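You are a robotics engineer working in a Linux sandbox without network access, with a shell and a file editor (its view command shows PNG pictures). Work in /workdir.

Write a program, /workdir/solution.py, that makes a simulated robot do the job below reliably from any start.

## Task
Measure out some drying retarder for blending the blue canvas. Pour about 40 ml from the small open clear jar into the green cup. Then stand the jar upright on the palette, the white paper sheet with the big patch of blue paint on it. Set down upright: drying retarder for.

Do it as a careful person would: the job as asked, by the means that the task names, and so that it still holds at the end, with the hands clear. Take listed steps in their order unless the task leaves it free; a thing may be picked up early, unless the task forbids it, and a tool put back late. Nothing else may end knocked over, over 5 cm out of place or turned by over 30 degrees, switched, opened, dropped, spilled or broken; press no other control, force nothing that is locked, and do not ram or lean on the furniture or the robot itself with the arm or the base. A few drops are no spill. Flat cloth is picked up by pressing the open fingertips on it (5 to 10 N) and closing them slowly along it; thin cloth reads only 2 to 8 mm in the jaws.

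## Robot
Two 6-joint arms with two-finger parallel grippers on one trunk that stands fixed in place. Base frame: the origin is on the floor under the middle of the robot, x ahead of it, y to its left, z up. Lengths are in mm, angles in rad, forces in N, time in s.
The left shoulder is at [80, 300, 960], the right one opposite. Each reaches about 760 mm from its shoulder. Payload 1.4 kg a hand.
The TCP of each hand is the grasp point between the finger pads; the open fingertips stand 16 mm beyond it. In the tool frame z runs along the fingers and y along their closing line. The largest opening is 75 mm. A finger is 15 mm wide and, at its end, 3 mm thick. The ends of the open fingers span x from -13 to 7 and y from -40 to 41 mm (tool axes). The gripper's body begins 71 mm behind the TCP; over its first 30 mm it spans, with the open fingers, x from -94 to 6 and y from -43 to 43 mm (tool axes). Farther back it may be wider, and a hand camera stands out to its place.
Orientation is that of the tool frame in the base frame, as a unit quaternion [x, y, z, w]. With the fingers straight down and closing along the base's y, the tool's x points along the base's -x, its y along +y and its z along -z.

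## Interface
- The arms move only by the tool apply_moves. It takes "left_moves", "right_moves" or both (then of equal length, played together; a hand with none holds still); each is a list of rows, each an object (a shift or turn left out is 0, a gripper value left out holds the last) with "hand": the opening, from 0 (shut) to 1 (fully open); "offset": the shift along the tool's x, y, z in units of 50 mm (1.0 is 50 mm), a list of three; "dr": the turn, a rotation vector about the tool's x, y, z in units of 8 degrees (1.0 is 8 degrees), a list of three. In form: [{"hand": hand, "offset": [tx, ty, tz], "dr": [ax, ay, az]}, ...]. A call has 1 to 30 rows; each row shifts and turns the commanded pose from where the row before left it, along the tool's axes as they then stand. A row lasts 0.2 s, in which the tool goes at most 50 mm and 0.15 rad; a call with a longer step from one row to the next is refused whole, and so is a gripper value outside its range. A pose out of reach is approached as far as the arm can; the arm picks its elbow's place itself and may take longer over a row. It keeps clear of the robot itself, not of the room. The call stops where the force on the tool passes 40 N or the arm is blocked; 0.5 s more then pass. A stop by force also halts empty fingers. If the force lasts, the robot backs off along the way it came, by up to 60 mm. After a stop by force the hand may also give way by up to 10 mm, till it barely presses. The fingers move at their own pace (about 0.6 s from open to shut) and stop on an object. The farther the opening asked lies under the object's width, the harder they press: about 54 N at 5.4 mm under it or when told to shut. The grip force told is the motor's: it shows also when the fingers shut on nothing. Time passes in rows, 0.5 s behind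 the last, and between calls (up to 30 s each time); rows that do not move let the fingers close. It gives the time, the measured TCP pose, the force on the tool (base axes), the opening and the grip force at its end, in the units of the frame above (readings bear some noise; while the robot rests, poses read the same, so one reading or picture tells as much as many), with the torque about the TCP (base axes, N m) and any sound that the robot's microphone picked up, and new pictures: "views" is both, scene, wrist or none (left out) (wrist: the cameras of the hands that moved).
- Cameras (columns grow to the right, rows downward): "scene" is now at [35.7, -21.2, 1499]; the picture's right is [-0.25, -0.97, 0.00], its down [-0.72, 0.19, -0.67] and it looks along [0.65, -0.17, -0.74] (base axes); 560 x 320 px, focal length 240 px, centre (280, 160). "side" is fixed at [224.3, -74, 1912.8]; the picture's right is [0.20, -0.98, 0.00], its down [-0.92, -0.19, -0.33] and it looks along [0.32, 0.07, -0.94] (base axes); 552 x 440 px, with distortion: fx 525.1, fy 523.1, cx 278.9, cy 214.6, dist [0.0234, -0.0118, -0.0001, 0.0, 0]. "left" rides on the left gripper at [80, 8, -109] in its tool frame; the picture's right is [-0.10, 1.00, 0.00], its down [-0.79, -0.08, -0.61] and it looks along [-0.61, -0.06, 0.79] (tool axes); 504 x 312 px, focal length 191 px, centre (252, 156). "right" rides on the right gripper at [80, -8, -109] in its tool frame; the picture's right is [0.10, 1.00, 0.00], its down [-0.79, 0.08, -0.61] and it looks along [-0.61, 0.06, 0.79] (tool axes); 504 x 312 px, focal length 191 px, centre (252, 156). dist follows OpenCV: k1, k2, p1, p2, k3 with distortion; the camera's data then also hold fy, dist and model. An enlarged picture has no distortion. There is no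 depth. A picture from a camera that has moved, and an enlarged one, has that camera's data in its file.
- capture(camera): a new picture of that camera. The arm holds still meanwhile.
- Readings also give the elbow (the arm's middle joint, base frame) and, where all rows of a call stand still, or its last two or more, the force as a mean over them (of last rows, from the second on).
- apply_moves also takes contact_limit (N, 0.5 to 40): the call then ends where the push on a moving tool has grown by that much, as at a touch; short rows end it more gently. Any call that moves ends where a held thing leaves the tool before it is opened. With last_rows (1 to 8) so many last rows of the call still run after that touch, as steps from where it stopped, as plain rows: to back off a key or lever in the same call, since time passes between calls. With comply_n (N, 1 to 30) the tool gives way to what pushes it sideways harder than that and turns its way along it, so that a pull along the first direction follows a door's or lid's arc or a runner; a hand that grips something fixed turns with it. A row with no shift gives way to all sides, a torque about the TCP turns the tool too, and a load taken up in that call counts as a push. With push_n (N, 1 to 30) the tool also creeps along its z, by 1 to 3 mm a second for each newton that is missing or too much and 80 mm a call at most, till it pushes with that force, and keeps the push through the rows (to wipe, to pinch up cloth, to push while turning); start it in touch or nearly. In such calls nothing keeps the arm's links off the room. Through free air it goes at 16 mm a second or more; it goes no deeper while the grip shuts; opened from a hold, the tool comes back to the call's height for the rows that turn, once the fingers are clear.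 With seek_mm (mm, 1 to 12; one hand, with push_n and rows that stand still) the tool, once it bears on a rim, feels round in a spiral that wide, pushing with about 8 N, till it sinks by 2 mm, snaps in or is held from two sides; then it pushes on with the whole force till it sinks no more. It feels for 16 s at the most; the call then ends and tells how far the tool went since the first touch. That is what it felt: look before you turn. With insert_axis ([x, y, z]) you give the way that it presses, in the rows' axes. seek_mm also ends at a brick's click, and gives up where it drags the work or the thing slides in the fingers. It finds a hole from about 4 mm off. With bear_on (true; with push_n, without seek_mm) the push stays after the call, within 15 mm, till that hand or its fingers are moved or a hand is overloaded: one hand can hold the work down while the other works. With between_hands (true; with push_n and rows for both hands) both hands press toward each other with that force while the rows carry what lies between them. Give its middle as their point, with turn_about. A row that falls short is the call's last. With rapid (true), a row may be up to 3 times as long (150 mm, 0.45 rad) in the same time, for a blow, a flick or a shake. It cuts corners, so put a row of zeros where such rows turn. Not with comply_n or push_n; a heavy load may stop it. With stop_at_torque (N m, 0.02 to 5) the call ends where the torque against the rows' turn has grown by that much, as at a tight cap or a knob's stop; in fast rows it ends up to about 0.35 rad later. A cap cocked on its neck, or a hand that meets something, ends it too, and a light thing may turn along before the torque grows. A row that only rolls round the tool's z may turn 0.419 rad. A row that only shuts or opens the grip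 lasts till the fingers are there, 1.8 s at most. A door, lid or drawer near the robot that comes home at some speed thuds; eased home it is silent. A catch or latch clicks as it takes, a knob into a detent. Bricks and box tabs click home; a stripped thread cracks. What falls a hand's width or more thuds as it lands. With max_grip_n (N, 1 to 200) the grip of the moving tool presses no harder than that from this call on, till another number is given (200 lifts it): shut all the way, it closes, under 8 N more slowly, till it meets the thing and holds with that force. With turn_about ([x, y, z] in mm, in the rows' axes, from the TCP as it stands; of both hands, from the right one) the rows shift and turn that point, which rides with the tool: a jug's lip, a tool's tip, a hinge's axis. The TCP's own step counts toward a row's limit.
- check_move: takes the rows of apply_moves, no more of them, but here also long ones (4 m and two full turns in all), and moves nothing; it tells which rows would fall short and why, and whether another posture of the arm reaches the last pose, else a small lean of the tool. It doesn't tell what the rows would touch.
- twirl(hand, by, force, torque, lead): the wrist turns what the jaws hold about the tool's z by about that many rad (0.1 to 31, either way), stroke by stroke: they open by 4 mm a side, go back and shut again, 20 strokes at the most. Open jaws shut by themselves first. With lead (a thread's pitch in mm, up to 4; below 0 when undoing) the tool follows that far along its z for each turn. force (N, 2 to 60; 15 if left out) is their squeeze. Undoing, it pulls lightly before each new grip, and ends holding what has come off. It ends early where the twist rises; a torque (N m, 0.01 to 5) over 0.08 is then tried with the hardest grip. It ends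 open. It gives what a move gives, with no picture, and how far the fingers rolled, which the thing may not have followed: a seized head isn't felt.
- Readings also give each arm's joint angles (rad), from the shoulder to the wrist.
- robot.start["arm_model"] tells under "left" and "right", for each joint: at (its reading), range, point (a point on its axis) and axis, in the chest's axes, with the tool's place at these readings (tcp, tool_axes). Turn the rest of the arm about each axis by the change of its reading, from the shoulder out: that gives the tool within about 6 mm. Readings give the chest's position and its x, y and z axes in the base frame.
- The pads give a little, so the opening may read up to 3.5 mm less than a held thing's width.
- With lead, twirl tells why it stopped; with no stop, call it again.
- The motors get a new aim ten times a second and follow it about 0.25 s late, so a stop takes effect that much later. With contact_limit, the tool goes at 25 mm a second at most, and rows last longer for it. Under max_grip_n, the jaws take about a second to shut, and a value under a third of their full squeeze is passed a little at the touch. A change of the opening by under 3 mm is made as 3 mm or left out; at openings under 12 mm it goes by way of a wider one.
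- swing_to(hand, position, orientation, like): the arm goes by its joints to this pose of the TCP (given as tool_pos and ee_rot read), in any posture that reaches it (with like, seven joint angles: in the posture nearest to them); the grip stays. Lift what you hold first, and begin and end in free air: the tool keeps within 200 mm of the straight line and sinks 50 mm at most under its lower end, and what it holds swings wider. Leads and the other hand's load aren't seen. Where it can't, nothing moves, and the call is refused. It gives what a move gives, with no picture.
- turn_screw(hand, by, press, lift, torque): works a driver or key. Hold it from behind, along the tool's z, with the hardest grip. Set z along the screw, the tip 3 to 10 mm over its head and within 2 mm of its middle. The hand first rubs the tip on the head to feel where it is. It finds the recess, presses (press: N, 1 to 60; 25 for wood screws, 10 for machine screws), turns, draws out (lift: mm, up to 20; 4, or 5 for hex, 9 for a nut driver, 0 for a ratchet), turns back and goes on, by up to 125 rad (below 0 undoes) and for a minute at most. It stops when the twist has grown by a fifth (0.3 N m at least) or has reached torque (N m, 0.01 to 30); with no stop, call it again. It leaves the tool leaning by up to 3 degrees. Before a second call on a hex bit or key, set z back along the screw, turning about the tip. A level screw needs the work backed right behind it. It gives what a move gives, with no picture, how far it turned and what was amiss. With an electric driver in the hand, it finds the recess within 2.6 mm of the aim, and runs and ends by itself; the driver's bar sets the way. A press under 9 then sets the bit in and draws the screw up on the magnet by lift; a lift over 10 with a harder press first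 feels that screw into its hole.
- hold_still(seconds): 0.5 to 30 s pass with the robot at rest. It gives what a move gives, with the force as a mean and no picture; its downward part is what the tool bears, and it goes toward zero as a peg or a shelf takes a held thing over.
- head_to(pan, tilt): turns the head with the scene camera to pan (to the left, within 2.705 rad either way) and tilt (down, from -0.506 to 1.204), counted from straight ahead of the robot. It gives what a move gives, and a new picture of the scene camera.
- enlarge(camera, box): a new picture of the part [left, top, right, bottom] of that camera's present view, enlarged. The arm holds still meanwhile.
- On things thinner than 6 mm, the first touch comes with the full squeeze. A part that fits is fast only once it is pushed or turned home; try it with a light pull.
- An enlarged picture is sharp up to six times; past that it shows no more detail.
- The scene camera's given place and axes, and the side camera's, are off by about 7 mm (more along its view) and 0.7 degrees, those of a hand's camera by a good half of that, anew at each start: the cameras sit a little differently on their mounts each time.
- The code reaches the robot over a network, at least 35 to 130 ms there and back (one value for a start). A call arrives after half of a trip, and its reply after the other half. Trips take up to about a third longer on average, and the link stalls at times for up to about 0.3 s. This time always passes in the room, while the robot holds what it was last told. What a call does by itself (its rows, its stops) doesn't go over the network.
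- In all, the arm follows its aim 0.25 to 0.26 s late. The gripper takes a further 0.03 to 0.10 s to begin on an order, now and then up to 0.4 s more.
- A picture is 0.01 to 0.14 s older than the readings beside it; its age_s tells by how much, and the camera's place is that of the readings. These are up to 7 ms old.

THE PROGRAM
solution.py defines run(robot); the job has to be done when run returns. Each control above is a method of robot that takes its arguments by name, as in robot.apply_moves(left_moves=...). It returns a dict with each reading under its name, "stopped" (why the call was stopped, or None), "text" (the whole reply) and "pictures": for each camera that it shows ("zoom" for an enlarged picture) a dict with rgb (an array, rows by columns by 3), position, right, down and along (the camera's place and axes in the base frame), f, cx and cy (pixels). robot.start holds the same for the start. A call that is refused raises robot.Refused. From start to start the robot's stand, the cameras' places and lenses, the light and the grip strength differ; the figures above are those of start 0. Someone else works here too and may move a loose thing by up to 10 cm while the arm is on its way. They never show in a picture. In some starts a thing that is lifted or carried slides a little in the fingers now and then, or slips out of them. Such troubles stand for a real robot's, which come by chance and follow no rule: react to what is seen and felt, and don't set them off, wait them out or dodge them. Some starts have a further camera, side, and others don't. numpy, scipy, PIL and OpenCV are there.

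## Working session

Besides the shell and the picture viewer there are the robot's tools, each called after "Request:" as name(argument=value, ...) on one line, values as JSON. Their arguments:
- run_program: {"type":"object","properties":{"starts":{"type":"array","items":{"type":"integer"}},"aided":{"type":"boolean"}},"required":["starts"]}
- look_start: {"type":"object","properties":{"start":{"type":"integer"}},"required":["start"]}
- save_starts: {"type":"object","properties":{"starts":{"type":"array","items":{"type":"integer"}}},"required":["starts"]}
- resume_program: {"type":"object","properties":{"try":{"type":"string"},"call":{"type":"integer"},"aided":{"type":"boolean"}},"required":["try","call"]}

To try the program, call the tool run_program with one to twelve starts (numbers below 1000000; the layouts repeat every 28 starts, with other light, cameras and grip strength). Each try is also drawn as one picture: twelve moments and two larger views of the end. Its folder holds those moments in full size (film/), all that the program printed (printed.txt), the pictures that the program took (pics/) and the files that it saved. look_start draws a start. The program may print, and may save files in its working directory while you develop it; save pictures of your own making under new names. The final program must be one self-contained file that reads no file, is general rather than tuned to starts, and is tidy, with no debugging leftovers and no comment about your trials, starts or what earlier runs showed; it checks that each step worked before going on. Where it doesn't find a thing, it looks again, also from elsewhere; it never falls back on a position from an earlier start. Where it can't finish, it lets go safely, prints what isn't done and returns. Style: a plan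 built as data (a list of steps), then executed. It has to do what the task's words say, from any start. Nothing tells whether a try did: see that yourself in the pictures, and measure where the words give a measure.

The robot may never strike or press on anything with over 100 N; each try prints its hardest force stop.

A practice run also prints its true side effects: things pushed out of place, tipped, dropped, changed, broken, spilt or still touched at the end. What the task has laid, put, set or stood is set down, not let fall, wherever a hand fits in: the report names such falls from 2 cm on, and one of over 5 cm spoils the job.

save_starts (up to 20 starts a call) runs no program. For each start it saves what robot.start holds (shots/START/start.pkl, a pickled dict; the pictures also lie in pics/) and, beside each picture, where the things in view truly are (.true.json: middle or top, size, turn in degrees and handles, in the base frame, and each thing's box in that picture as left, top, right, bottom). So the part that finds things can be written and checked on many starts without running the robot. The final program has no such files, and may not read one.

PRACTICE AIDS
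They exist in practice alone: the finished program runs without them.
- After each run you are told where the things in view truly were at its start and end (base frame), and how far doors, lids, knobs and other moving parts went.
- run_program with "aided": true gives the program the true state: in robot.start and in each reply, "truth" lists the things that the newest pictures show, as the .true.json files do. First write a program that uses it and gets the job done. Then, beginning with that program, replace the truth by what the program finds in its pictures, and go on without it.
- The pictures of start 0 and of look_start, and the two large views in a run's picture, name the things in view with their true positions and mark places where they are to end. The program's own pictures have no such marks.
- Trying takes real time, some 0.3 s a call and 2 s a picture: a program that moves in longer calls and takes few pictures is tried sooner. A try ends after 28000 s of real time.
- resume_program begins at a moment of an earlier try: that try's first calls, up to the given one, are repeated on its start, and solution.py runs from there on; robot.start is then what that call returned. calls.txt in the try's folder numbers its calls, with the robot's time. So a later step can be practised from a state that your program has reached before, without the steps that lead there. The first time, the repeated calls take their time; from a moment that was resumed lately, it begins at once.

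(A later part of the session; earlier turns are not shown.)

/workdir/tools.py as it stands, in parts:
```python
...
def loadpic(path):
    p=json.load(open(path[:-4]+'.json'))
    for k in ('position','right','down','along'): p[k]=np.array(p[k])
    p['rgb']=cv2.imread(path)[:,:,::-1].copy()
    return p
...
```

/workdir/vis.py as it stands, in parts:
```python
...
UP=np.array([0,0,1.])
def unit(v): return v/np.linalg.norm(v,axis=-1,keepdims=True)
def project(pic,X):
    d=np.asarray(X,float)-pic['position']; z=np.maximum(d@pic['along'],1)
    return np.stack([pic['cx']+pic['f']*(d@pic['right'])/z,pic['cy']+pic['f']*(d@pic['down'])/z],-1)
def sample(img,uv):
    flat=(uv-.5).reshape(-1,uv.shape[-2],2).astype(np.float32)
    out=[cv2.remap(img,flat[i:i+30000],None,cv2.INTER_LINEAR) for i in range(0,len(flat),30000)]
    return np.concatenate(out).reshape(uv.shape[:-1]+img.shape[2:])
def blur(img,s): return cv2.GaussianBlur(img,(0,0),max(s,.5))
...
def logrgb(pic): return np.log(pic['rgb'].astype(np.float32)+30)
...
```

```bash
cd /workdir; cat vis.py; cat t1.py; cat tools.py; cat kin.py; cat summ.py; cat mont.py; cat last.sh; cat t3.py
```

```text
import numpy as np, cv2, math
from scipy.spatial.transform import Rotation as Ro
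from tools import loadpic
UP=np.array([0,0,1.])
def unit(v): return v/np.linalg.norm(v,axis=-1,keepdims=True)
def project(pic,X):
    d=np.asarray(X,float)-pic['position']; z=np.maximum(d@pic['along'],1)
    return np.stack([pic['cx']+pic['f']*(d@pic['right'])/z,pic['cy']+pic['f']*(d@pic['down'])/z],-1)
def sample(img,uv):
    flat=(uv-.5).reshape(-1,uv.shape[-2],2).astype(np.float32)
    out=[cv2.remap(img,flat[i:i+30000],None,cv2.INTER_LINEAR) for i in range(0,len(flat),30000)]
    return np.concatenate(out).reshape(uv.shape[:-1]+img.shape[2:])
def blur(img,s): return cv2.GaussianBlur(img,(0,0),max(s,.5))
def px_per_mm(pic,X): return pic['f']/((X-pic['position'])@pic['along'])
def edge_field(img,scale):
    """channels: cos and sin of twice the edge direction, and thin dark lines"""
    g=blur(img,.7)
    gx,gy=cv2.Scharr(g,-1,1,0)/32,cv2.Scharr(g,-1,0,1)/32
    xx,yy,xy=(gx*gx).sum(2),(gy*gy).sum(2),(gx*gy).sum(2)
    e=xx+yy; k=max(8*np.median(e),2e-4)
    n=2*int(1.3*scale+.5)+1
    dark=cv2.morphologyEx(g.mean(2),cv2.MORPH_BLACKHAT,np.ones((n,n),np.uint8))
    f=np.dstack([(xx-yy)/(e+k),2*xy/(e+k),2*dark/(dark+.25)])
    return f-.8*blur(f,5*scale)
def logrgb(pic): return np.log(pic['rgb'].astype(np.float32)+30)
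# rings: r, z, from, to (deg from the side facing the camera), edge weight, dark weight
JAR=dict(rings=[(28,81.3,-180,180,1,0),(29.3,66.3,-100,100,.7,1),(29.3,66.3,100,260,.3,.3),(31.5,.7,-80,80,.5,0),(33.5,52.5,110,250,.7,0)],
         sides=[((33.5,6),(33.5,56),1.5),((33,58),(29,64.5),1),((28,68),(28,80),.7)])
def outline(shape,eye,base,axis):
    to=eye-base; h=(to*axis).sum(-1,keepdims=True); e1=to-h*axis; dist=np.linalg.norm(e1,axis=-1,keepdims=True); e1=e1/dist; e2=np.cross(axis,e1)
    P=[];T=[];W=[]; o=np.ones((len(base),1))
    for r,z,a0,a1,we,wd in shape['rings']:
        a=np.radians(np.arange(a0+4,a1,8))
        P.append(np.stack([r*np.cos(a)*o,r*np.sin(a)*o,z+0*a*o],-1)); T.append(np.stack([-np.sin(a)*o,np.cos(a)*o,0*a*o],-1)); W+=[(we,wd)]*len(a)
    for (r0,z0),(r1,z1),we in shape['sides']:
        t=np.linspace(0,1,max(3,int((z1-z0)/3))); r=r0+t*(r1-r0); z=z0+t*(z1-z0); k=(r1-r0)/(z1-z0)
        c=np.clip((r+k*(h-z))/dist,-.95,.95)
        for s in (1,-1):
            sn=s*np.sqrt(1-c*c)
            P.append(np.stack([r*c,r*sn,z+0*c],-1)); T.append(np.stack([k*c,k*sn,1+0*c],-1)); W+=[(we,0)]*len(t)
    F=np.stack([e1,e2,axis],1); W=np.array(W)
    return base[:,None]+np.concatenate(P,1)@F,np.concatenate(T,1)@F,W/W.sum()
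def axes(v): return unit(np.c_[v[:,3:5]/57.3,np.ones(len(v))])
def template(pic,shape,v):
    P,T,W=outline(shape,pic['position'],v[:,:3],axes(v))
    uv=project(pic,P); t=unit(project(pic,P+.1*T)-uv)
    return uv,np.stack([W[:,0]*(t[...,1]**2-t[...,0]**2),-2*W[:,0]*t[...,0]*t[...,1],W[:,1]+0*t[...,0]],-1)
def fit_score(pic,field,shape,v):
    uv,w=template(pic,shape,v)
    return (sample(field,uv)*w).sum((1,2))
def steps(pic,c,mid=50):
    a=unit(c+mid*UP-pic['position']); l=unit(np.cross(UP,a)); u=np.cross(a,l)
    S=np.zeros((5,5)); S[0,:3]=a; S[1,:3]=l; S[2,:3]=u
    S[3]=np.r_[-mid/57.3,0,0,1,0]; S[4]=np.r_[0,-mid/57.3,0,0,1]
    return S
def refine(score,v,spread,fields,n=150,keep=8):
    rng=np.random.default_rng(0); best=v[None]
    for b,field in fields:
        for it in range(3):
            v=np.r_[best,best[rng.integers(0,len(best),n)]+b*rng.normal(size=(n,len(spread)))@spread]
            s=score(field,v); best=v[np.argsort(-s)[:keep]]
    return s.max(),best[0]
def fit(pic,img,shape,guess,shift,depth,lean,tries=6):
    scale=px_per_mm(pic,guess[:3]+40*UP); raw=edge_field(img,scale); S=steps(pic,guess[:3])
    dist=np.linalg.norm(guess[:3]+40*UP-pic['position'])
    ds=np.linspace(-depth,depth,2*math.ceil(depth/(.035*dist))+1); ls=np.linspace(-lean,lean,2*math.ceil(lean/3)+1)
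    grid=np.array([(d,0,0,a,b) for d in ds for a in ls for b in ls]); V=guess+grid@S
    uv,w=template(pic,shape,V)
    o=np.arange(-shift,shift+1,1.2); du=np.stack(np.meshgrid(o,o),-1).reshape(-1,1,2)
    field=blur(raw,.9*scale); cand=[]
    axes2=np.array([pic['right'],pic['down']])
    for k,v in enumerate(V):
        s=(sample(field,uv[k]+du*scale)*w[k]).sum((1,2)); i=s.argmax()
        cand.append((s[i],v+np.r_[du[i,0]@axes2*scale/px_per_mm(pic,v[:3]+40*UP),0,0]))
    cand.sort(key=lambda c:-c[0]); seeds=[]
    for s,v in cand:
        if all(np.linalg.norm((v-u)*[.5,.5,1,.5,.5])>3 for u in seeds): seeds.append(v)
    fields=[(b,blur(raw,b*scale)) for b in (.9,.6,.35,.2)]
    spread=S*np.array([dist/70,.7,.7,1.2*(lean>0),1.2*(lean>0)])[:,None]
    return max((refine(lambda f,v:fit_score(pic,f,shape,v),v,spread,fields) for v in seeds[:tries]),key=lambda c:c[0])
def draw(pic,shape,v,col=(0,0,255),k=2,im=None):
    if im is None: im=cv2.resize(pic['rgb'][:,:,::-1],None,fx=k,fy=k,interpolation=cv2.INTER_CUBIC)
    for u in template(pic,shape,v[None])[0][0]: cv2.circle(im,(int(u[0]*k),int(u[1]*k)),1,col,-1)
    return im
from vis import *
import glob,time,pickle
from summ import things
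np.set_printoptions(precision=1,suppress=True,linewidth=160)
rows=[];fits=[]
for s in (0,2,3,4,5,6,7,8):
    z=sorted(glob.glob(f'runs/010_start{s}/pics/*zoom.png')); J=np.array(things(s)['drying retarder jar']['centre'])-[0,0,41]
    row=[]
    for i in (1,2,3):
        p=loadpic(z[i]); t=time.time()
        sc,v=fit(p,logrgb(p),JAR,np.r_[J,0,0],*((25,20,0) if i==1 else (32,18,6)))
        print(s,i,v-np.r_[J,0,0],round(sc,3),round(time.time()-t,1),end=' | ' if i<3 else '\n'); fits.append((z[i],v))
        im=draw(p,JAR,v,k=1); row.append(im[4:316,150:410] if i==1 else im[::-1,::-1][:,110:394])
    rows.append(np.hstack(row))
pickle.dump(fits,open('fits.pkl','wb'))
cv2.imwrite('view/a.png',np.vstack([np.hstack(rows[i:i+2]) for i in range(0,8,2)]))
import numpy as np, cv2, json, pickle
from scipy.spatial.transform import Rotation as Ro
def loadpic(path):
    p=json.load(open(path[:-4]+'.json'))
    for k in ('position','right','down','along'): p[k]=np.array(p[k])
    p['rgb']=cv2.imread(path)[:,:,::-1].copy()
    return p
def proj(p,X):
    d=np.asarray(X,float)-p['position']; z=d@p['along']
    x=d@p['right']/z; y=d@p['down']/z
    if 'dist' in p:
        k=p['dist']; r2=x*x+y*y; s=1+k[0]*r2+k[1]*r2*r2; x=x*s;y=y*s
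    return np.stack([p['cx']+p['f']*x,p['cy']+p.get('fy',p['f'])*y],-1)
def topdown(p,x0,x1,y0,y1,z,s=1):
    xs=np.arange(x1,x0,-1/s); ys=np.arange(y1,y0,-1/s)
    X,Y=np.meshgrid(xs,ys,indexing='ij')
    uv=proj(p,np.stack([X,Y,np.full_like(X,z)],-1)).astype(np.float32)
    return cv2.remap(p['rgb'],uv[...,0]-.5,uv[...,1]-.5,cv2.INTER_CUBIC)
import numpy as np, pickle
from scipy.spatial.transform import Rotation as Ro
def rot(axis,a): return Ro.from_rotvec(np.asarray(axis,float)*a).as_matrix()
class Arm:
    def __init__(s,m,chest):
        k=[i for i,a in enumerate(m['axis']) if np.linalg.norm(a)>.5]
        s.k=k
        s.at=np.array(m['at'])[k]; s.rng=np.array(m['range'])[k]
        s.pt=np.array(m['point'])[k]+chest; s.ax=np.array(m['axis'])[k]; s.ax/=np.linalg.norm(s.ax,axis=1)[:,None]
        s.tcp=np.array(m['tcp'])+chest; s.R0=Ro.from_matrix(np.array(m['tool_axes']).T).as_matrix()
    def fk(s,q,full=False):
        R=np.eye(3);t=np.zeros(3);P=[];A=[]
        for p,a,d in zip(s.pt,s.ax,q-s.at):
            P.append(R@p+t);A.append(R@a)
            r=rot(a,d); t=t+R@(p-r@p); R=R@r
        if full: return R@s.tcp+t,R@s.R0,np.array(P),np.array(A)
        return R@s.tcp+t,R@s.R0
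    def ik(s,pos,R,q=None):
        q=s.at.copy() if q is None else q.copy()
        for i in range(60):
            p,r,P,A=s.fk(q,True)
            e=np.r_[pos-p,200*Ro.from_matrix(R@r.T).as_rotvec()]
            if np.linalg.norm(e)<.2: break
            J=np.r_[np.cross(A,p-P).T,200*A.T]
            dq=np.linalg.solve(J.T@J+100*np.eye(6),J.T@e)
            q=np.clip(q+dq/max(1,abs(dq).max()/.4),s.rng[:,0],s.rng[:,1])
        return q,np.linalg.norm(e)
def hand(head,alpha):
    return rot([0,0,1],head)@rot([0,1,0],-alpha)@np.diag([-1.,1,-1])
if __name__=='__main__':
    np.set_printoptions(precision=2,suppress=True,linewidth=160)
    d=pickle.load(open('shots/1/start.pkl','rb'))
    A={h:Arm(d['arm_model'][h],np.array(d['chest position'])) for h in('left','right')}
    D=np.radians
    for off in ([50,-100],[0,0],[0,-50],[-50,0]):
        print('layout',off)
        for name,xy in (('jar',[493,-19]),('pal',[535,-150]),('palc',[595,-224])):
          p=np.r_[np.add(xy,off),903]
          for h in A:
            hd=np.arctan2(*(p[:2]-A[h].pt[0][:2])[::-1])
            print('  ',name,h,[(a,round(float(A[h].ik(p,hand(hd,D(a)))[1]))) for a in (20,30,40,50,55,60)], A[h].ik(p,hand(hd,D(55)))[0])
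        cup=np.r_[np.add([530,300],off),1000]
        for h in A:
          for phi in (70,-70):
            best=None
            for hd in range(-90,91,10):
                R0=hand(D(hd),D(55)); pd=np.array([np.cos(D(hd+phi)),np.sin(D(hd+phi)),0]); ax=np.cross([0,0,1],pd)
                es=[];qs=[]
                for th in (0,40,60,80):
                    T=rot(ax,D(th)); p=cup-12*pd-T@(28*pd+[0,0,40])
                    q,e=A[h].ik(p,T@R0,qs[-1] if qs else None); es.append(e);qs.append(q)
                m=min((np.array(qs)-A[h].rng[:,0]).min(),(A[h].rng[:,1]-np.array(qs)).min())
                sc=max(es)-m*10
                if best is None or sc<best[0]: best=(sc,hd,np.array(es),m,qs[0],qs[-1])
            print('   pour',h,phi,best[1:])
import pickle, json, sys, numpy as np, os
def things(s):
    out={}
    for c in ['scene','side','left','right']:
        p=f'shots/{s}/pics/000_{c}.true.json'
        if os.path.exists(p):
            for t in json.load(open(p))['things']:
                out.setdefault(t['name'],t)
    return out
if __name__=='__main__':
  for s in range(40):
    d=pickle.load(open(f'shots/{s}/start.pkl','rb'))
    T=things(s)
    j=T['drying retarder jar'];c=T['mixing cup'];p=T['palette sheet']
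    print(s,list(d['pictures']),'head',d['head pan, tilt'],'L',d['left_tool_pos'],'R',d['right_tool_pos'],'chest',d['chest position'])
    print('    jar',j['centre'],j['size'],j['foot_top_z'],'cup',c['centre'],c['size'],c['foot_top_z'],'pal',p['centre'],p['top_z'])
import cv2, numpy as np, sys
def mont(files,cols,out,scale=1.0,labels=None):
    ims=[cv2.imread(f) for f in files]
    h=max(i.shape[0] for i in ims); w=max(i.shape[1] for i in ims)
    rows=(len(ims)+cols-1)//cols
    M=np.zeros((rows*h,cols*w,3),np.uint8)
    for k,i in enumerate(ims):
        i=i.copy()
        if labels: cv2.putText(i,str(labels[k]),(5,20),0,0.7,(0,0,255),2)
        M[k//cols*h:k//cols*h+i.shape[0],k%cols*w:k%cols*w+i.shape[1]]=i
    if scale!=1: M=cv2.resize(M,None,fx=scale,fy=scale,interpolation=cv2.INTER_AREA if scale<1 else cv2.INTER_CUBIC)
    cv2.imwrite(out,M)
if __name__=='__main__':
    mont(sys.argv[3:],int(sys.argv[2]),sys.argv[1],labels=[f.split('/')[-1][:-4] for f in sys.argv[3:]])
#!/bin/bash
# montage of a run's own pictures
d=$1; cols=${2:-3}
python3 mont.py view/a.png $cols $(ls $d/pics/*.png | grep -v 000_ | sed -n "${3:-1,12}p")
from vis import *
import pickle
np.set_printoptions(precision=2,suppress=True,linewidth=160)
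out=[]
for h in ('left','right'):
    acc=[];tips=[]
    for s in range(40):
        d=pickle.load(open(f'shots/{s}/start.pkl','rb')); p=d['pictures'][h]
        R=Ro.from_quat(d[h+'_ee_rot']).as_matrix()
        if s<4: print(h,p['f'],p['cx'],p['cy'],R.T@(p['position']-d[h+'_tool_pos']),R.T@p['along'],d[h+'_opening'])
        g=cv2.GaussianBlur(p['rgb'].astype(np.float32).mean(2),(0,0),.7); acc.append(g)
        t=[]
        for x0,x1 in((175,230),(275,330)):
            w=g[110:175,x0:x1]; m=w<(np.percentile(w,5)+np.median(w[:15]))/2
            n,lab,st,_=cv2.connectedComponentsWithStats(m.astype(np.uint8)); k=1+st[1:,4].argmax(); ys,xs=np.nonzero(lab==k); t+=[xs[ys<=ys.min()+1].mean()+x0,ys.min()+110]
        tips.append(t)
    tips=np.array(tips); print(h,np.median(tips,0),tips.std(0),'mid',((tips[:,0]+tips[:,2])/2).round(1),'w',(tips[:,2]-tips[:,0]).round(0))
    out.append(cv2.resize(np.median(acc,0)[110:270,110:400],None,fx=3,fy=3,interpolation=cv2.INTER_CUBIC))
cv2.imwrite('view/a.png',np.hstack(out)*1.4)
```

View /workdir/start0/pics/000_scene.png

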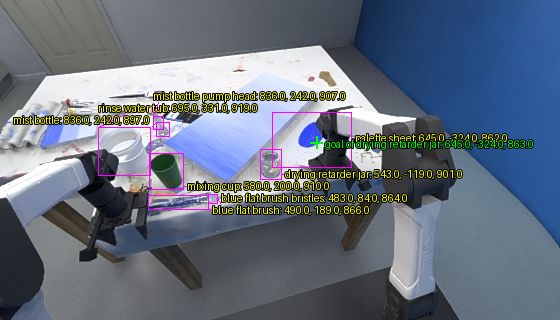

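```bash
cd /workdir; ls runs/010_start0 runs/010_start0/pics runs/009_start1/pics; cat runs/009_start1/printed.txt | head -60; cat shots/0/pics/000_scene.true.json | head -c 3500; python3 mont.py view/a.png 3 $(ls runs/010_start0/pics/*.png | grep -v 000_)
```

```text
runs/009_start1/pics:
019_zoom.json
019_zoom.png
027_zoom.json
027_zoom.png
031_scene.json
031_scene.png
033_zoom.json
033_zoom.png
037_zoom.json
037_zoom.png
040_zoom.json
040_zoom.png
041_zoom.json
041_zoom.png
042_zoom.json
042_zoom.png
046_zoom.json
046_zoom.png
047_zoom.json
047_zoom.png
048_zoom.json
048_zoom.png
051_zoom.json
051_zoom.png
052_zoom.json
052_zoom.png
053_zoom.json
053_zoom.png
057_zoom.json
057_zoom.png
058_zoom.json
058_zoom.png
059_zoom.json
059_zoom.png
062_zoom.json
062_zoom.png
063_zoom.json
063_zoom.png
064_zoom.json
064_zoom.png
068_zoom.json
068_zoom.png
069_zoom.json
069_zoom.png
070_zoom.json
070_zoom.png
073_zoom.json
073_zoom.png
074_zoom.json
074_zoom.png
075_zoom.json
075_zoom.png
079_zoom.json
079_zoom.png
083_zoom.json
083_zoom.png

runs/010_start0:
calls.txt
film
film.png
log.pkl
pics
printed.txt
solution.py

runs/010_start0/pics:
000_left.json
000_left.png
000_right.json
000_right.png
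000_scene.json
000_scene.png
000_side.json
000_side.png
006_scene.json
006_scene.png
007_zoom.json
007_zoom.png
008_zoom.json
008_zoom.png
012_left.json
012_left.png
013_zoom.json
013_zoom.png
019_right.json
019_right.png
020_zoom.json
020_zoom.png
grasp t 21.0 pos [452.6  15.4 883.4] err [-5.74  3.9  -6.6 ] [0.46 1.02 0.04] F [-3.4, 3.1, -0.4] open 74.9
grasp t 23.4 pos [501.6 -20.4 886. ] err [ 3.01 -2.25  4.  ] [-0.63 -0.51  0.14] F [-3.3, 1.3, 0.0] open 74.9
grasp t 24.2 pos [501.4 -20.3 885.7] err [ 2.81 -2.15  3.7 ] [-0.52 -0.66  0.11] F [-0.1, -0.3, 0.0] open 74.9
grip 65.7 56.7
   JAR [492.0, -20.0, 901.0] 0 82.0 in tool [ -8.24  -5.99 -15.11]
lift t 27.1 pos [496.8 -16.9 887.3] err [ -1.79   1.25 -14.7 ] [0.82 0.79 0.02] F [2.2, -0.8, -3.9] open 65.7
   JAR [488.0, -17.0, 902.0] 2 82.0 in tool [ -7.75  -5.25 -14.35]
lift t 28.3 pos [492.2 -12.6 889.3] err [ -6.39   5.55 -12.7 ] [1.77 2.21 0.1 ] F [0.2, -1.1, -3.4] open 65.7
   JAR [483.0, -14.0, 903.0] 4 82.0 in tool [ -6.79  -6.55 -13.61]
lift t 30.1 pos [497.7 -17.7 920.7] err [-0.89  0.45 -1.3 ] [ 0.11  0.43 -0.17] F [-0.7, 0.2, -4.4] open 65.7
   JAR [488.0, -18.0, 935.0] 1 82.0 in tool [ -7.23  -6.06 -14.48]
lift t 31.7 pos [497.4 -17.6 952.4] err [-1.19  0.55  0.4 ] [-0.11  0.07 -0.23] F [-0.9, 0.4, -3.7] open 65.7
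   JAR [488.0, -19.0, 966.0] 1 82.0 in tool [ -7.28  -6.76 -13.29]
lift t 33.3 pos [498.6 -16.9 980.9] err [ 0.01  1.25 -1.1 ] [ 0.16 -0.23  0.1 ] F [-0.5, 0.0, -4.7] open 65.7
   JAR [490.0, -18.0, 995.0] 1 82.0 in tool [ -7.99  -5.91 -13.24]
lift t 34.9 pos [ 498.6  -17.2 1011. ] err [ 0.01  0.95 -1.  ] [ 0.01 -0.18  0.14] F [0.2, -0.1, -3.4] open 65.7
   JAR [490.0, -18.0, 1025.0] 1 82.0 in tool [ -7.8   -5.7  -13.31]
   JAR [490.0, -18.0, 1025.0] 1 82.0 in tool [ -7.8   -5.7  -13.31]
carry t 39.0 pos [ 500.   193.1 1014.3] err [ 0.  -6.9  4.3] [-1.19 -0.   -1.28] F [1.9, -1.0, -2.3] open 65.7
   JAR [491.0, 187.0, 1030.0] 3 137.0 in tool [ -6.68  -3.2  -17.6 ]
obs t 42.0 pos [ 450.5   21.7 1053. ] err [-3.62 -0.95  5.93] [ 0.81 -0.58  0.86] F [-6.9, -5.1, -4.8] open 74.9
th 25 t 46.3 pos [527.4 252.8 988.9] err [-2.1   1.37  8.83] [-0.21 -1.09  0.91] F [-0.2, -0.7, 0.6] open 65.4
   JAR [518.0, 253.0, 1006.0] 27 138.0 in tool [ -5.49  -2.85 -18.51]
th 40 t 50.1 pos [533.5 238.9 981. ] err [ 4.48 -2.01 10.01] [-0.33 -1.75 -0.48] F [-7.1, -1.7, 0.5] open 65.4
   JAR [525.0, 242.0, 997.0] 42 140.0 in tool [ -4.15  -3.85 -17.49]
th 48 t 53.2 pos [532.6 234.3 980.5] err [ 4.73 -2.33  8.13] [-0.43 -1.75 -0.43] F [2.2, -0.5, 3.6] open 65.4
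   JAR [524.0, 238.0, 996.0] 50 143.0 in tool [ -2.64  -4.65 -17.3 ]
th 51 t 56.1 pos [531.1 234.4 979.9] err [ 3.18 -1.35  4.44] [-0.02 -1.3   0.17] F [0.9, -1.1, 3.6] open 65.4
   JAR [523.0, 239.0, 995.0] 52 145.0 in tool [ -2.9   -4.33 -16.96]
th 54 t 59.0 pos [526.3 231.3 978.5] err [-1.1  -3.41  0.05] [-0.85  0.01 -0.72] F [1.9, -0.4, 2.8] open 65.4
   JAR [518.0, 236.0, 993.0] 56 146.0 in tool [ -1.55  -4.25 -16.76]
th 57 t 61.7 pos [525.6 234.7 979.3] err [-2.    0.1  -2.35] [0.09 0.45 0.07] F [-3.9, -2.1, 1.0] open 65.4
   JAR [517.0, 239.0, 994.0] 58 148.0 in tool [ -0.7   -4.66 -16.92]
th 60 t 64.6 pos [526.6 238.2 981.1] err [-1.32  3.07 -2.95] [0.28 0.84 0.37] F [-4.0, -1.7, 1.0] open 65.4
   JAR [518.0, 244.0, 994.0] 61 150.0 in tool [ -0.94  -2.87 -16.28]
th 63 t 67.5 pos [525.7 237.2 980.8] err [-2.27  3.31 -7.63] [0.88 1.42 0.7 ] F [-1.2, -1.4, 0.7] open 65.4
   JAR [518.0, 243.0, 993.0] 64 152.0 in tool [ -0.95  -2.95 -15.24]
th 66 t 70.4 pos [524.9 237.9 983.4] err [-2.23  3.62 -8.3 ] [1.08 1.5  0.63] F [-2.8, -1.1, 0.2] open 65.4
   JAR [517.0, 245.0, 995.0] 66 153.0 in tool [ -1.28  -2.19 -15.52]
th 40 t 75.3 pos [532.  231.1 979. ] err [ 4.48 -2.91  2.51] [-1.87 -0.6  -0.17] F [2.8, 0.5, 0.2] open 65.4
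   JAR [524.0, 236.0, 995.0] 44 141.0 in tool [ -5.16  -2.86 -17.58]
th 0 t 81.4 pos [526.1 257.5 987. ] err [-4.95  1.79 -9.5 ] [ 0.39  2.15 -0.26] F [3.8, -1.0, -0.6] open 65.4
   JAR [516.0, 254.0, 1003.0] 3 135.0 in tool [ -6.38   0.42 -18.15]
{"time_s": 0.0, "things": [{"name": "drying retarder jar", "centre": [543.0, -119.0, 901.0], "size": [67.0, 67.0, 82.0], "yaw": 82.0, "tilt": 0, "foot_top_z": [860.0, 942.0], "box": [260, 149, 281, 179]}, {"name": "mixing cup", "centre": [580.0, 200.0, 910.0], "size": [74.0, 72.0, 100.0], "yaw": 90.0, "tilt": 0, "foot_top_z": [860.0, 960.0], "box": [149, 153, 183, 189]}, {"name": "palette sheet", "centre": [645.0, -324.0, 862.0], "corners": [[476.0, -287.0, 896.0], [668.0, -504.0, 860.0], [823.0, -362.0, 860.0], [622.0, -143.0, 860.0]], "top_z": 896.0, "own_corners": [[823.0, -362.0, 860.0], [622.0, -143.0, 860.0], [476.0, -287.0, 896.0], [668.0, -504.0, 860.0]], "lies_open": 1.0, "box": [272, 112, 351, 167]}, {"name": "reading glasses", "centre": [523.0, 309.0, 876.0], "size": [130.0, 12.0, 32.0], "yaw": 139.0, "tilt": 0, "foot_top_z": [860.0, 892.0]}, {"name": "glasses right arm", "centre": [527.0, 321.0, 865.0], "moves": "turns", "axis": [0.0, 0.0, 1.0], "pivot": [481.0, 356.0, 863.0], "now": 0.0, "shut_open": [0.0, 87.0]}, {"name": "glasses left arm", "centre": [541.0, 321.0, 865.0], "moves": "turns", "axis": [0.0, 0.0, -1.0], "pivot": [575.0, 275.0, 863.0], "now": -0.0, "shut_open": [0.0, 77.0]}, {"name": "blue flat brush", "centre": [490.0, 189.0, 866.0], "size": [188.0, 26.0, 12.0], "yaw": -94.0, "tilt": 1, "foot_top_z": [858.0, 874.0], "box": [148, 195, 208, 209]}, {"name": "blue flat brush bristles", "centre": [483.0, 84.0, 864.0], "moves": "turns", "axis": [1.0, -0.07, 0.0], "pivot": [483.0, 94.0, 864.0], "now": 0.3,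 "shut_open": [0.0, 55.0], "box": [208, 194, 217, 203]}, {"name": "rinse water tub", "centre": [695.0, 331.0, 919.0], "size": [123.0, 123.0, 119.0], "yaw": 147.0, "tilt": 0, "foot_top_z": [860.0, 979.0], "box": [98, 127, 150, 175]}, {"name": "drying retarder jar lid", "centre": [615.0, -519.0, 867.0], "size": [64.0, 64.0, 14.0], "yaw": 90.0, "tilt": 180, "foot_top_z": [860.0, 874.0]}, {"name": "clear dust cap", "centre": [712.0, -470.0, 876.0], "size": [23.0, 22.0, 32.0], "yaw": 90.0, "tilt": 0, "foot_top_z": [860.0, 892.0]}, {"name": "titanium white tube cap", "centre": [775.0, -486.0, 880.0], "size": [18.0, 18.0, 14.0], "yaw": 78.0, "tilt": 82, "foot_top_z": [870.0, 891.0]}, {"name": "titanium white paint tube", "centre": [757.0, -548.0, 871.0], "size": [35.0, 51.0, 133.0], "yaw": 78.0, "tilt": 82, "foot_top_z": [843.0, 898.0]}, {"name": "mist bottle", "centre": [836.0, 242.0, 897.0], "size": [40.0, 40.0, 74.0], "yaw": -20.0, "tilt": 0, "foot_top_z": [860.0, 934.0], "box": [156, 122, 169, 136]}, {"name": "mist bottle pump head", "centre": [836.0, 242.0, 907.0], "size": [27.0, 27.0, 83.0], "yaw": -20.0, "tilt": 0, "foot_top_z": [866.0, 949.0], "box": [153, 116, 163, 129]}, {"name": "mist bottle button", "centre": [836.0, 242.0, 957.0], "moves": "slides", "axis": [0.0, 0.0, -1.0], "now": -0.0, "shut_open": [0.0, 6.0]}]}
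```

View /workdir/view/a.png

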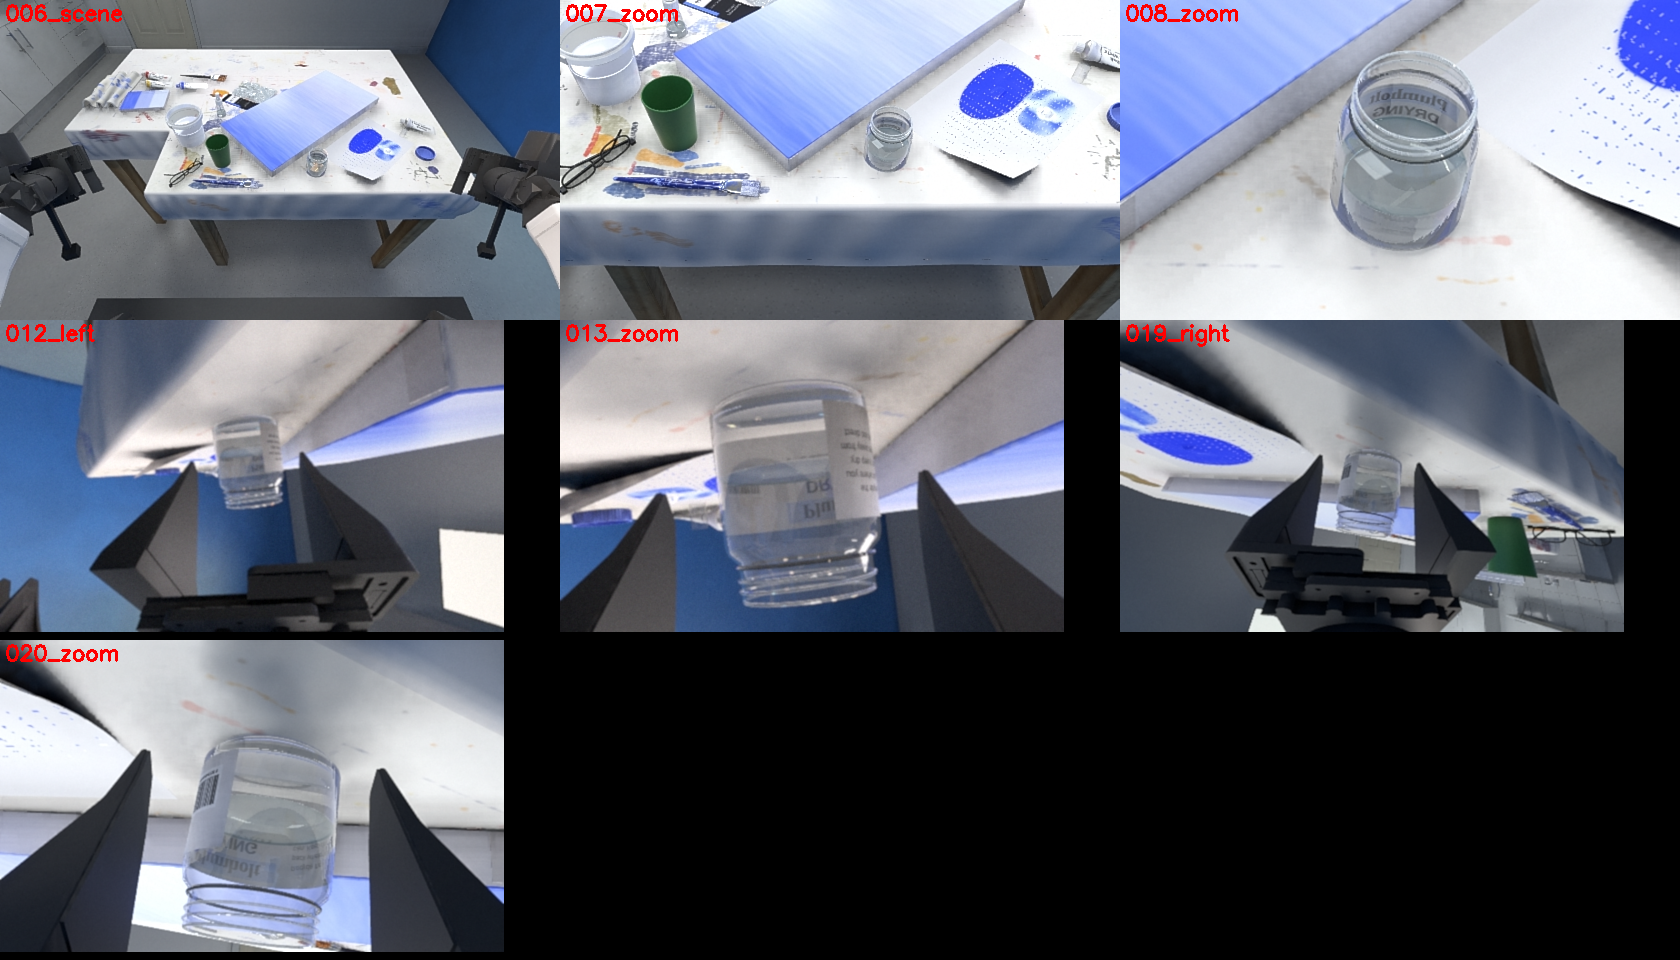

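```bash
cd /workdir; cat > t4.py <<'E'
from vis import *
import pickle
fits=pickle.load(open('fits.pkl','rb'))
rows=[[],[],[]]
for f,v in fits[0::3]:
    p=loadpic(f); u=project(p,v[:3]+40*UP).astype(int)
    c=p['rgb'][u[1]-120:u[1]+120,u[0]-100:u[0]+100]
    L=np.log(c.astype(np.float32)+30); L=blur(L,1)
    g=L[...,1]-(L[...,0]+L[...,2])/2; gb=L[...,1]-L[...,2]
    n=lambda a,k: cv2.cvtColor(np.clip(128+k*(a-np.median(a)),0,255).astype(np.uint8),cv2.COLOR_GRAY2BGR)
    rows[0].append(c[:,:,::-1]); rows[1].append(n(g,2500)); rows[2].append(n(L[...,1]-L[...,0],2000))
cv2.imwrite('view/a.png',cv2.resize(np.vstack([np.hstack(r) for r in rows]),None,fx=1.2,fy=1.2,interpolation=cv2.INTER_CUBIC))
E
python3 t4.py
```

```text
(no output)
```

View /workdir/view/a.png

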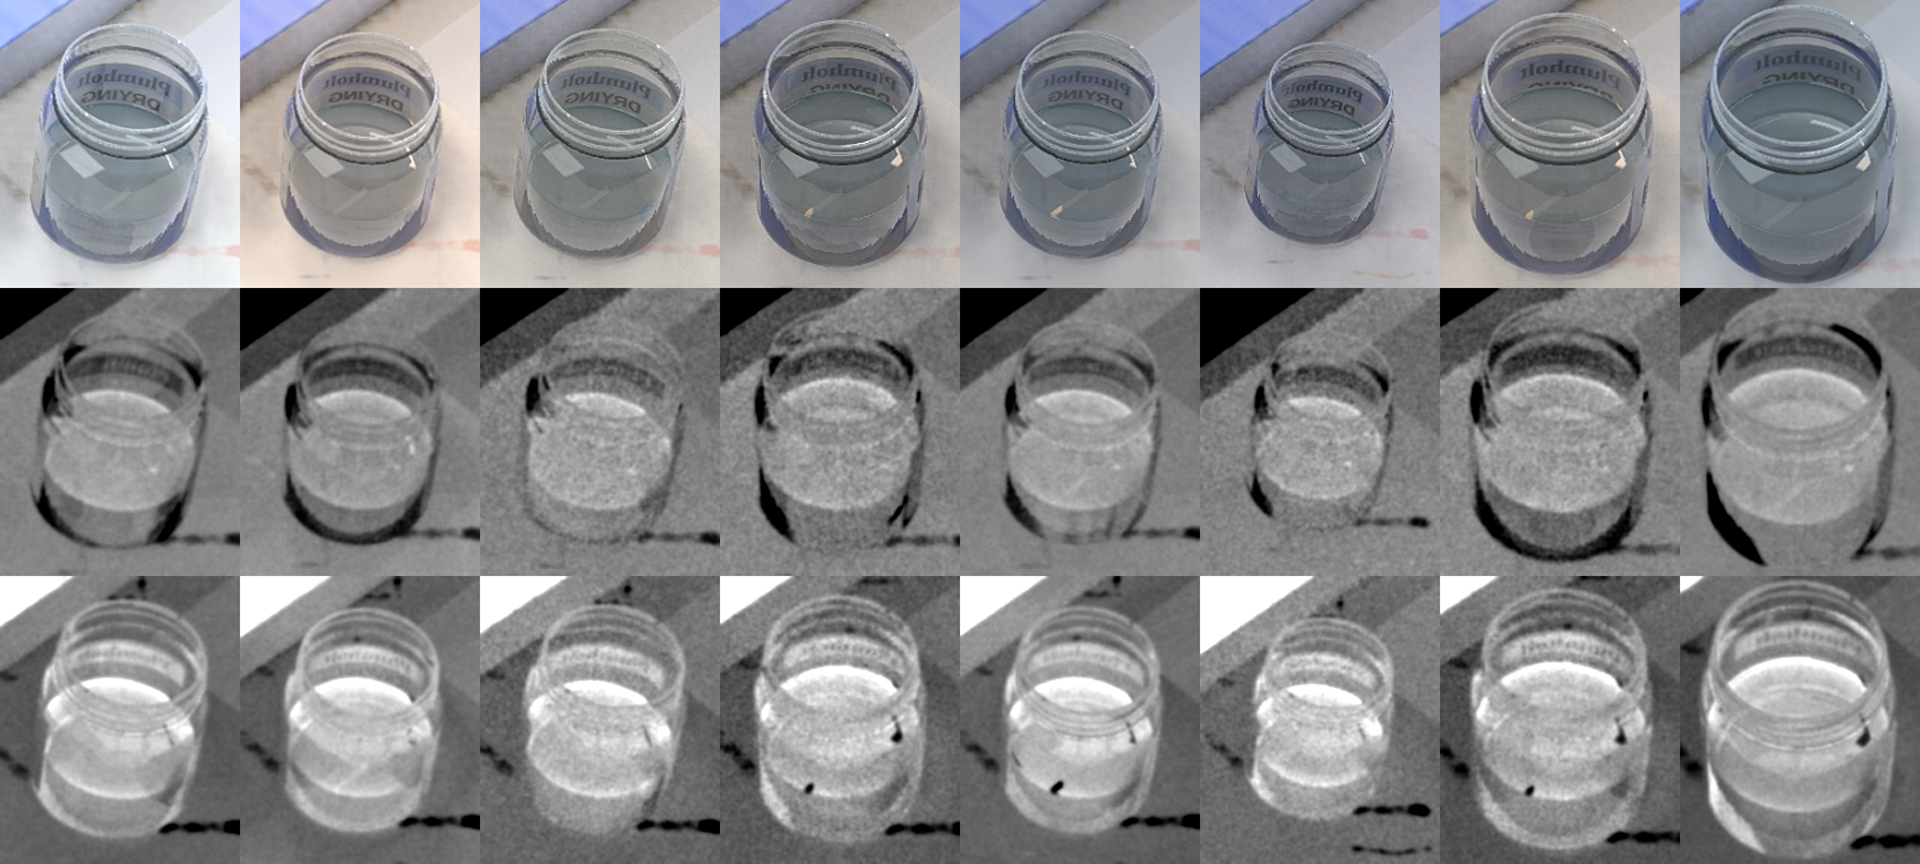

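```bash
cd /workdir; cat > t5.py <<'E'
from vis import *
import pickle
np.set_printoptions(precision=2,suppress=True,linewidth=160)
fits=pickle.load(open('fits.pkl','rb'))
def prof(p,v,a0,a1,r=32):
    L=logrgb(p); g=blur(L[...,1]-(L[...,0]+L[...,2])/2,.8)
    e1=unit((p['position']-v[:3])*[1,1,0]); e2=np.cross(UP,e1); a=np.radians(np.arange(a0,a1,1.5))
    ring=np.outer(np.cos(a),e1)+np.outer(np.sin(a),e2); z=np.arange(6,56,.1)
    at=lambda r: sample(g,project(p,v[:3]+r*ring+z[:,None,None]*UP)).mean(1)
    return z,sum(at(r-d)-at(r+d) for d in (.5,1,1.5))/3
import matplotlib; matplotlib.use('Agg'); import matplotlib.pyplot as plt
fig,ax=plt.subplots(2,4,figsize=(16,7))
for (f,v),a in zip(fits[0::3],ax.flat):
    p=loadpic(f); z,n=prof(p,v,-45,45); z,fa=prof(p,v,150,210)
    print(f,z[n.argmax()].round(1),z[fa.argmax()].round(1),n.max().round(3),fa.max().round(3), p['f'])
    a.plot(z,n,z,fa)
plt.savefig('view/a.png')
E
python3 t5.py
```

```text
Traceback (most recent call last):
  File "/workdir/t5.py", line 11, in <module>
    import matplotlib; matplotlib.use('Agg'); import matplotlib.pyplot as plt
    ^^^^^^^^^^^^^^^^^
ModuleNotFoundError: No module named 'matplotlib'
```

```bash
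cd /workdir; cat > plot.py <<'E'
import numpy as np, cv2
COL=[(0,0,220),(220,0,0),(0,150,0),(0,150,200),(180,0,180),(0,0,0),(200,150,0),(120,120,120)]
def plot(series,w=400,h=260,title='',dots=False):
    im=np.full((h,w,3),255,np.uint8)
    X=np.concatenate([s[0] for s in series]); Y=np.concatenate([s[1] for s in series]); x0,x1,y0,y1=X.min(),X.max(),Y.min(),Y.max()
    f=lambda x,y: np.c_[30+(np.array(x)-x0)/(x1-x0+1e-9)*(w-40),h-20-(np.array(y)-y0)/(y1-y0+1e-9)*(h-40)].astype(np.int32)
    for t in np.linspace(0,1,6):
        x=x0+t*(x1-x0); y=y0+t*(y1-y0)
        cv2.polylines(im,[f([x,x],[y0,y1]),f([x0,x1],[y,y])],False,(225,225,225))
        cv2.putText(im,'%.3g'%x,(int(f([x],[y0])[0,0])-10,h-5),0,.35,(0,0,0)); cv2.putText(im,'%.3g'%y,(0,int(f([x0],[y])[0,1])),0,.33,(0,0,0))
    for i,s in enumerate(series):
        if dots:
            for p in f(*s): cv2.circle(im,tuple(map(int,p)),3,COL[i%8],-1)
        else: cv2.polylines(im,[f(*s)],False,COL[i%8],1,cv2.LINE_AA)
    cv2.putText(im,title,(40,12),0,.4,(0,0,0)); return im
def grid(ims,cols):
    h=max(i.shape[0] for i in ims); w=max(i.shape[1] for i in ims); M=np.zeros((-(-len(ims)//cols)*h,cols*w,3),np.uint8)
    for k,i in enumerate(ims): M[k//cols*h:k//cols*h+i.shape[0],k%cols*w:k%cols*w+i.shape[1]]=i
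    return M
E
python3 - <<'E'
import re
s=open('/workdir/t5.py').read()
s=s[:s.index('import matplotlib')]+'''from plot import *
ims=[]
for f,v in fits[0::3]:
    p=loadpic(f); z,n=prof(p,v,-45,45); z,fa=prof(p,v,150,210)
    print(f,z[n.argmax()].round(1),z[fa.argmax()].round(1),n.max().round(3),fa.max().round(3), p['f'])
    ims.append(plot([(z,n),(z,fa)]))
cv2.imwrite('view/a.png',grid(ims,4))
'''
open('/workdir/t5.py','w').write(s)
E
python3 t5.py
```

```text
runs/010_start0/pics/008_zoom.png 29.1 29.9 0.019 0.024 1602.4
runs/010_start2/pics/008_zoom.png 28.6 30.1 0.016 0.027 1445.7
runs/010_start3/pics/008_zoom.png 28.5 28.3 0.014 0.024 1550.1
runs/010_start4/pics/008_zoom.png 32.5 34.6 0.017 0.026 1572.7
runs/010_start5/pics/008_zoom.png 28.3 28.3 0.015 0.027 1474.6
runs/010_start6/pics/008_zoom.png 29.0 30.0 0.015 0.023 1346.1
runs/010_start7/pics/008_zoom.png 34.6 34.4 0.021 0.03 1687.2
runs/010_start8/pics/008_zoom.png 31.5 33.1 0.013 0.027 1740.0
```

View /workdir/view/a.png

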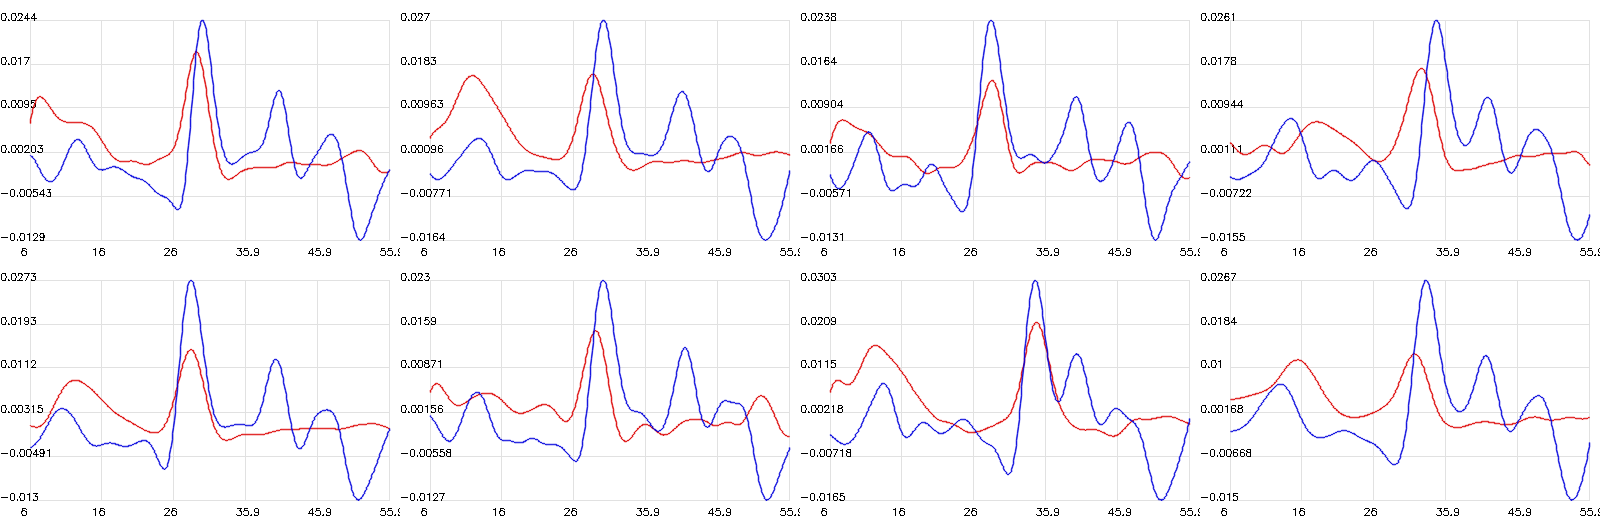

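```bash
cd /workdir; cat > t6.py <<'E'
from vis import *
from plot import grid
import sys
ims=[]
for f in sys.argv[2:]:
    p=loadpic(f); c=p['rgb'][::-1,::-1]
    L=np.log(c.astype(np.float32)+30); L=blur(L,1)
    g=L[...,1]-(L[...,0]+L[...,2])/2
    n=lambda a,k: cv2.cvtColor(np.clip(128+k*(a-np.median(a)),0,255).astype(np.uint8),cv2.COLOR_GRAY2BGR)
    im=np.vstack([c[:,:,::-1],n(g,2500)]).copy(); cv2.putText(im,f[-12:-4],(5,20),0,.6,(0,0,255),2); ims.append(im)
cv2.imwrite('view/a.png',grid(ims,int(sys.argv[1])))
E
python3 t6.py 4 runs/009_start1/pics/{019,027,037,040,051,073,079,083}_zoom.png
```

```text
(no output)
```

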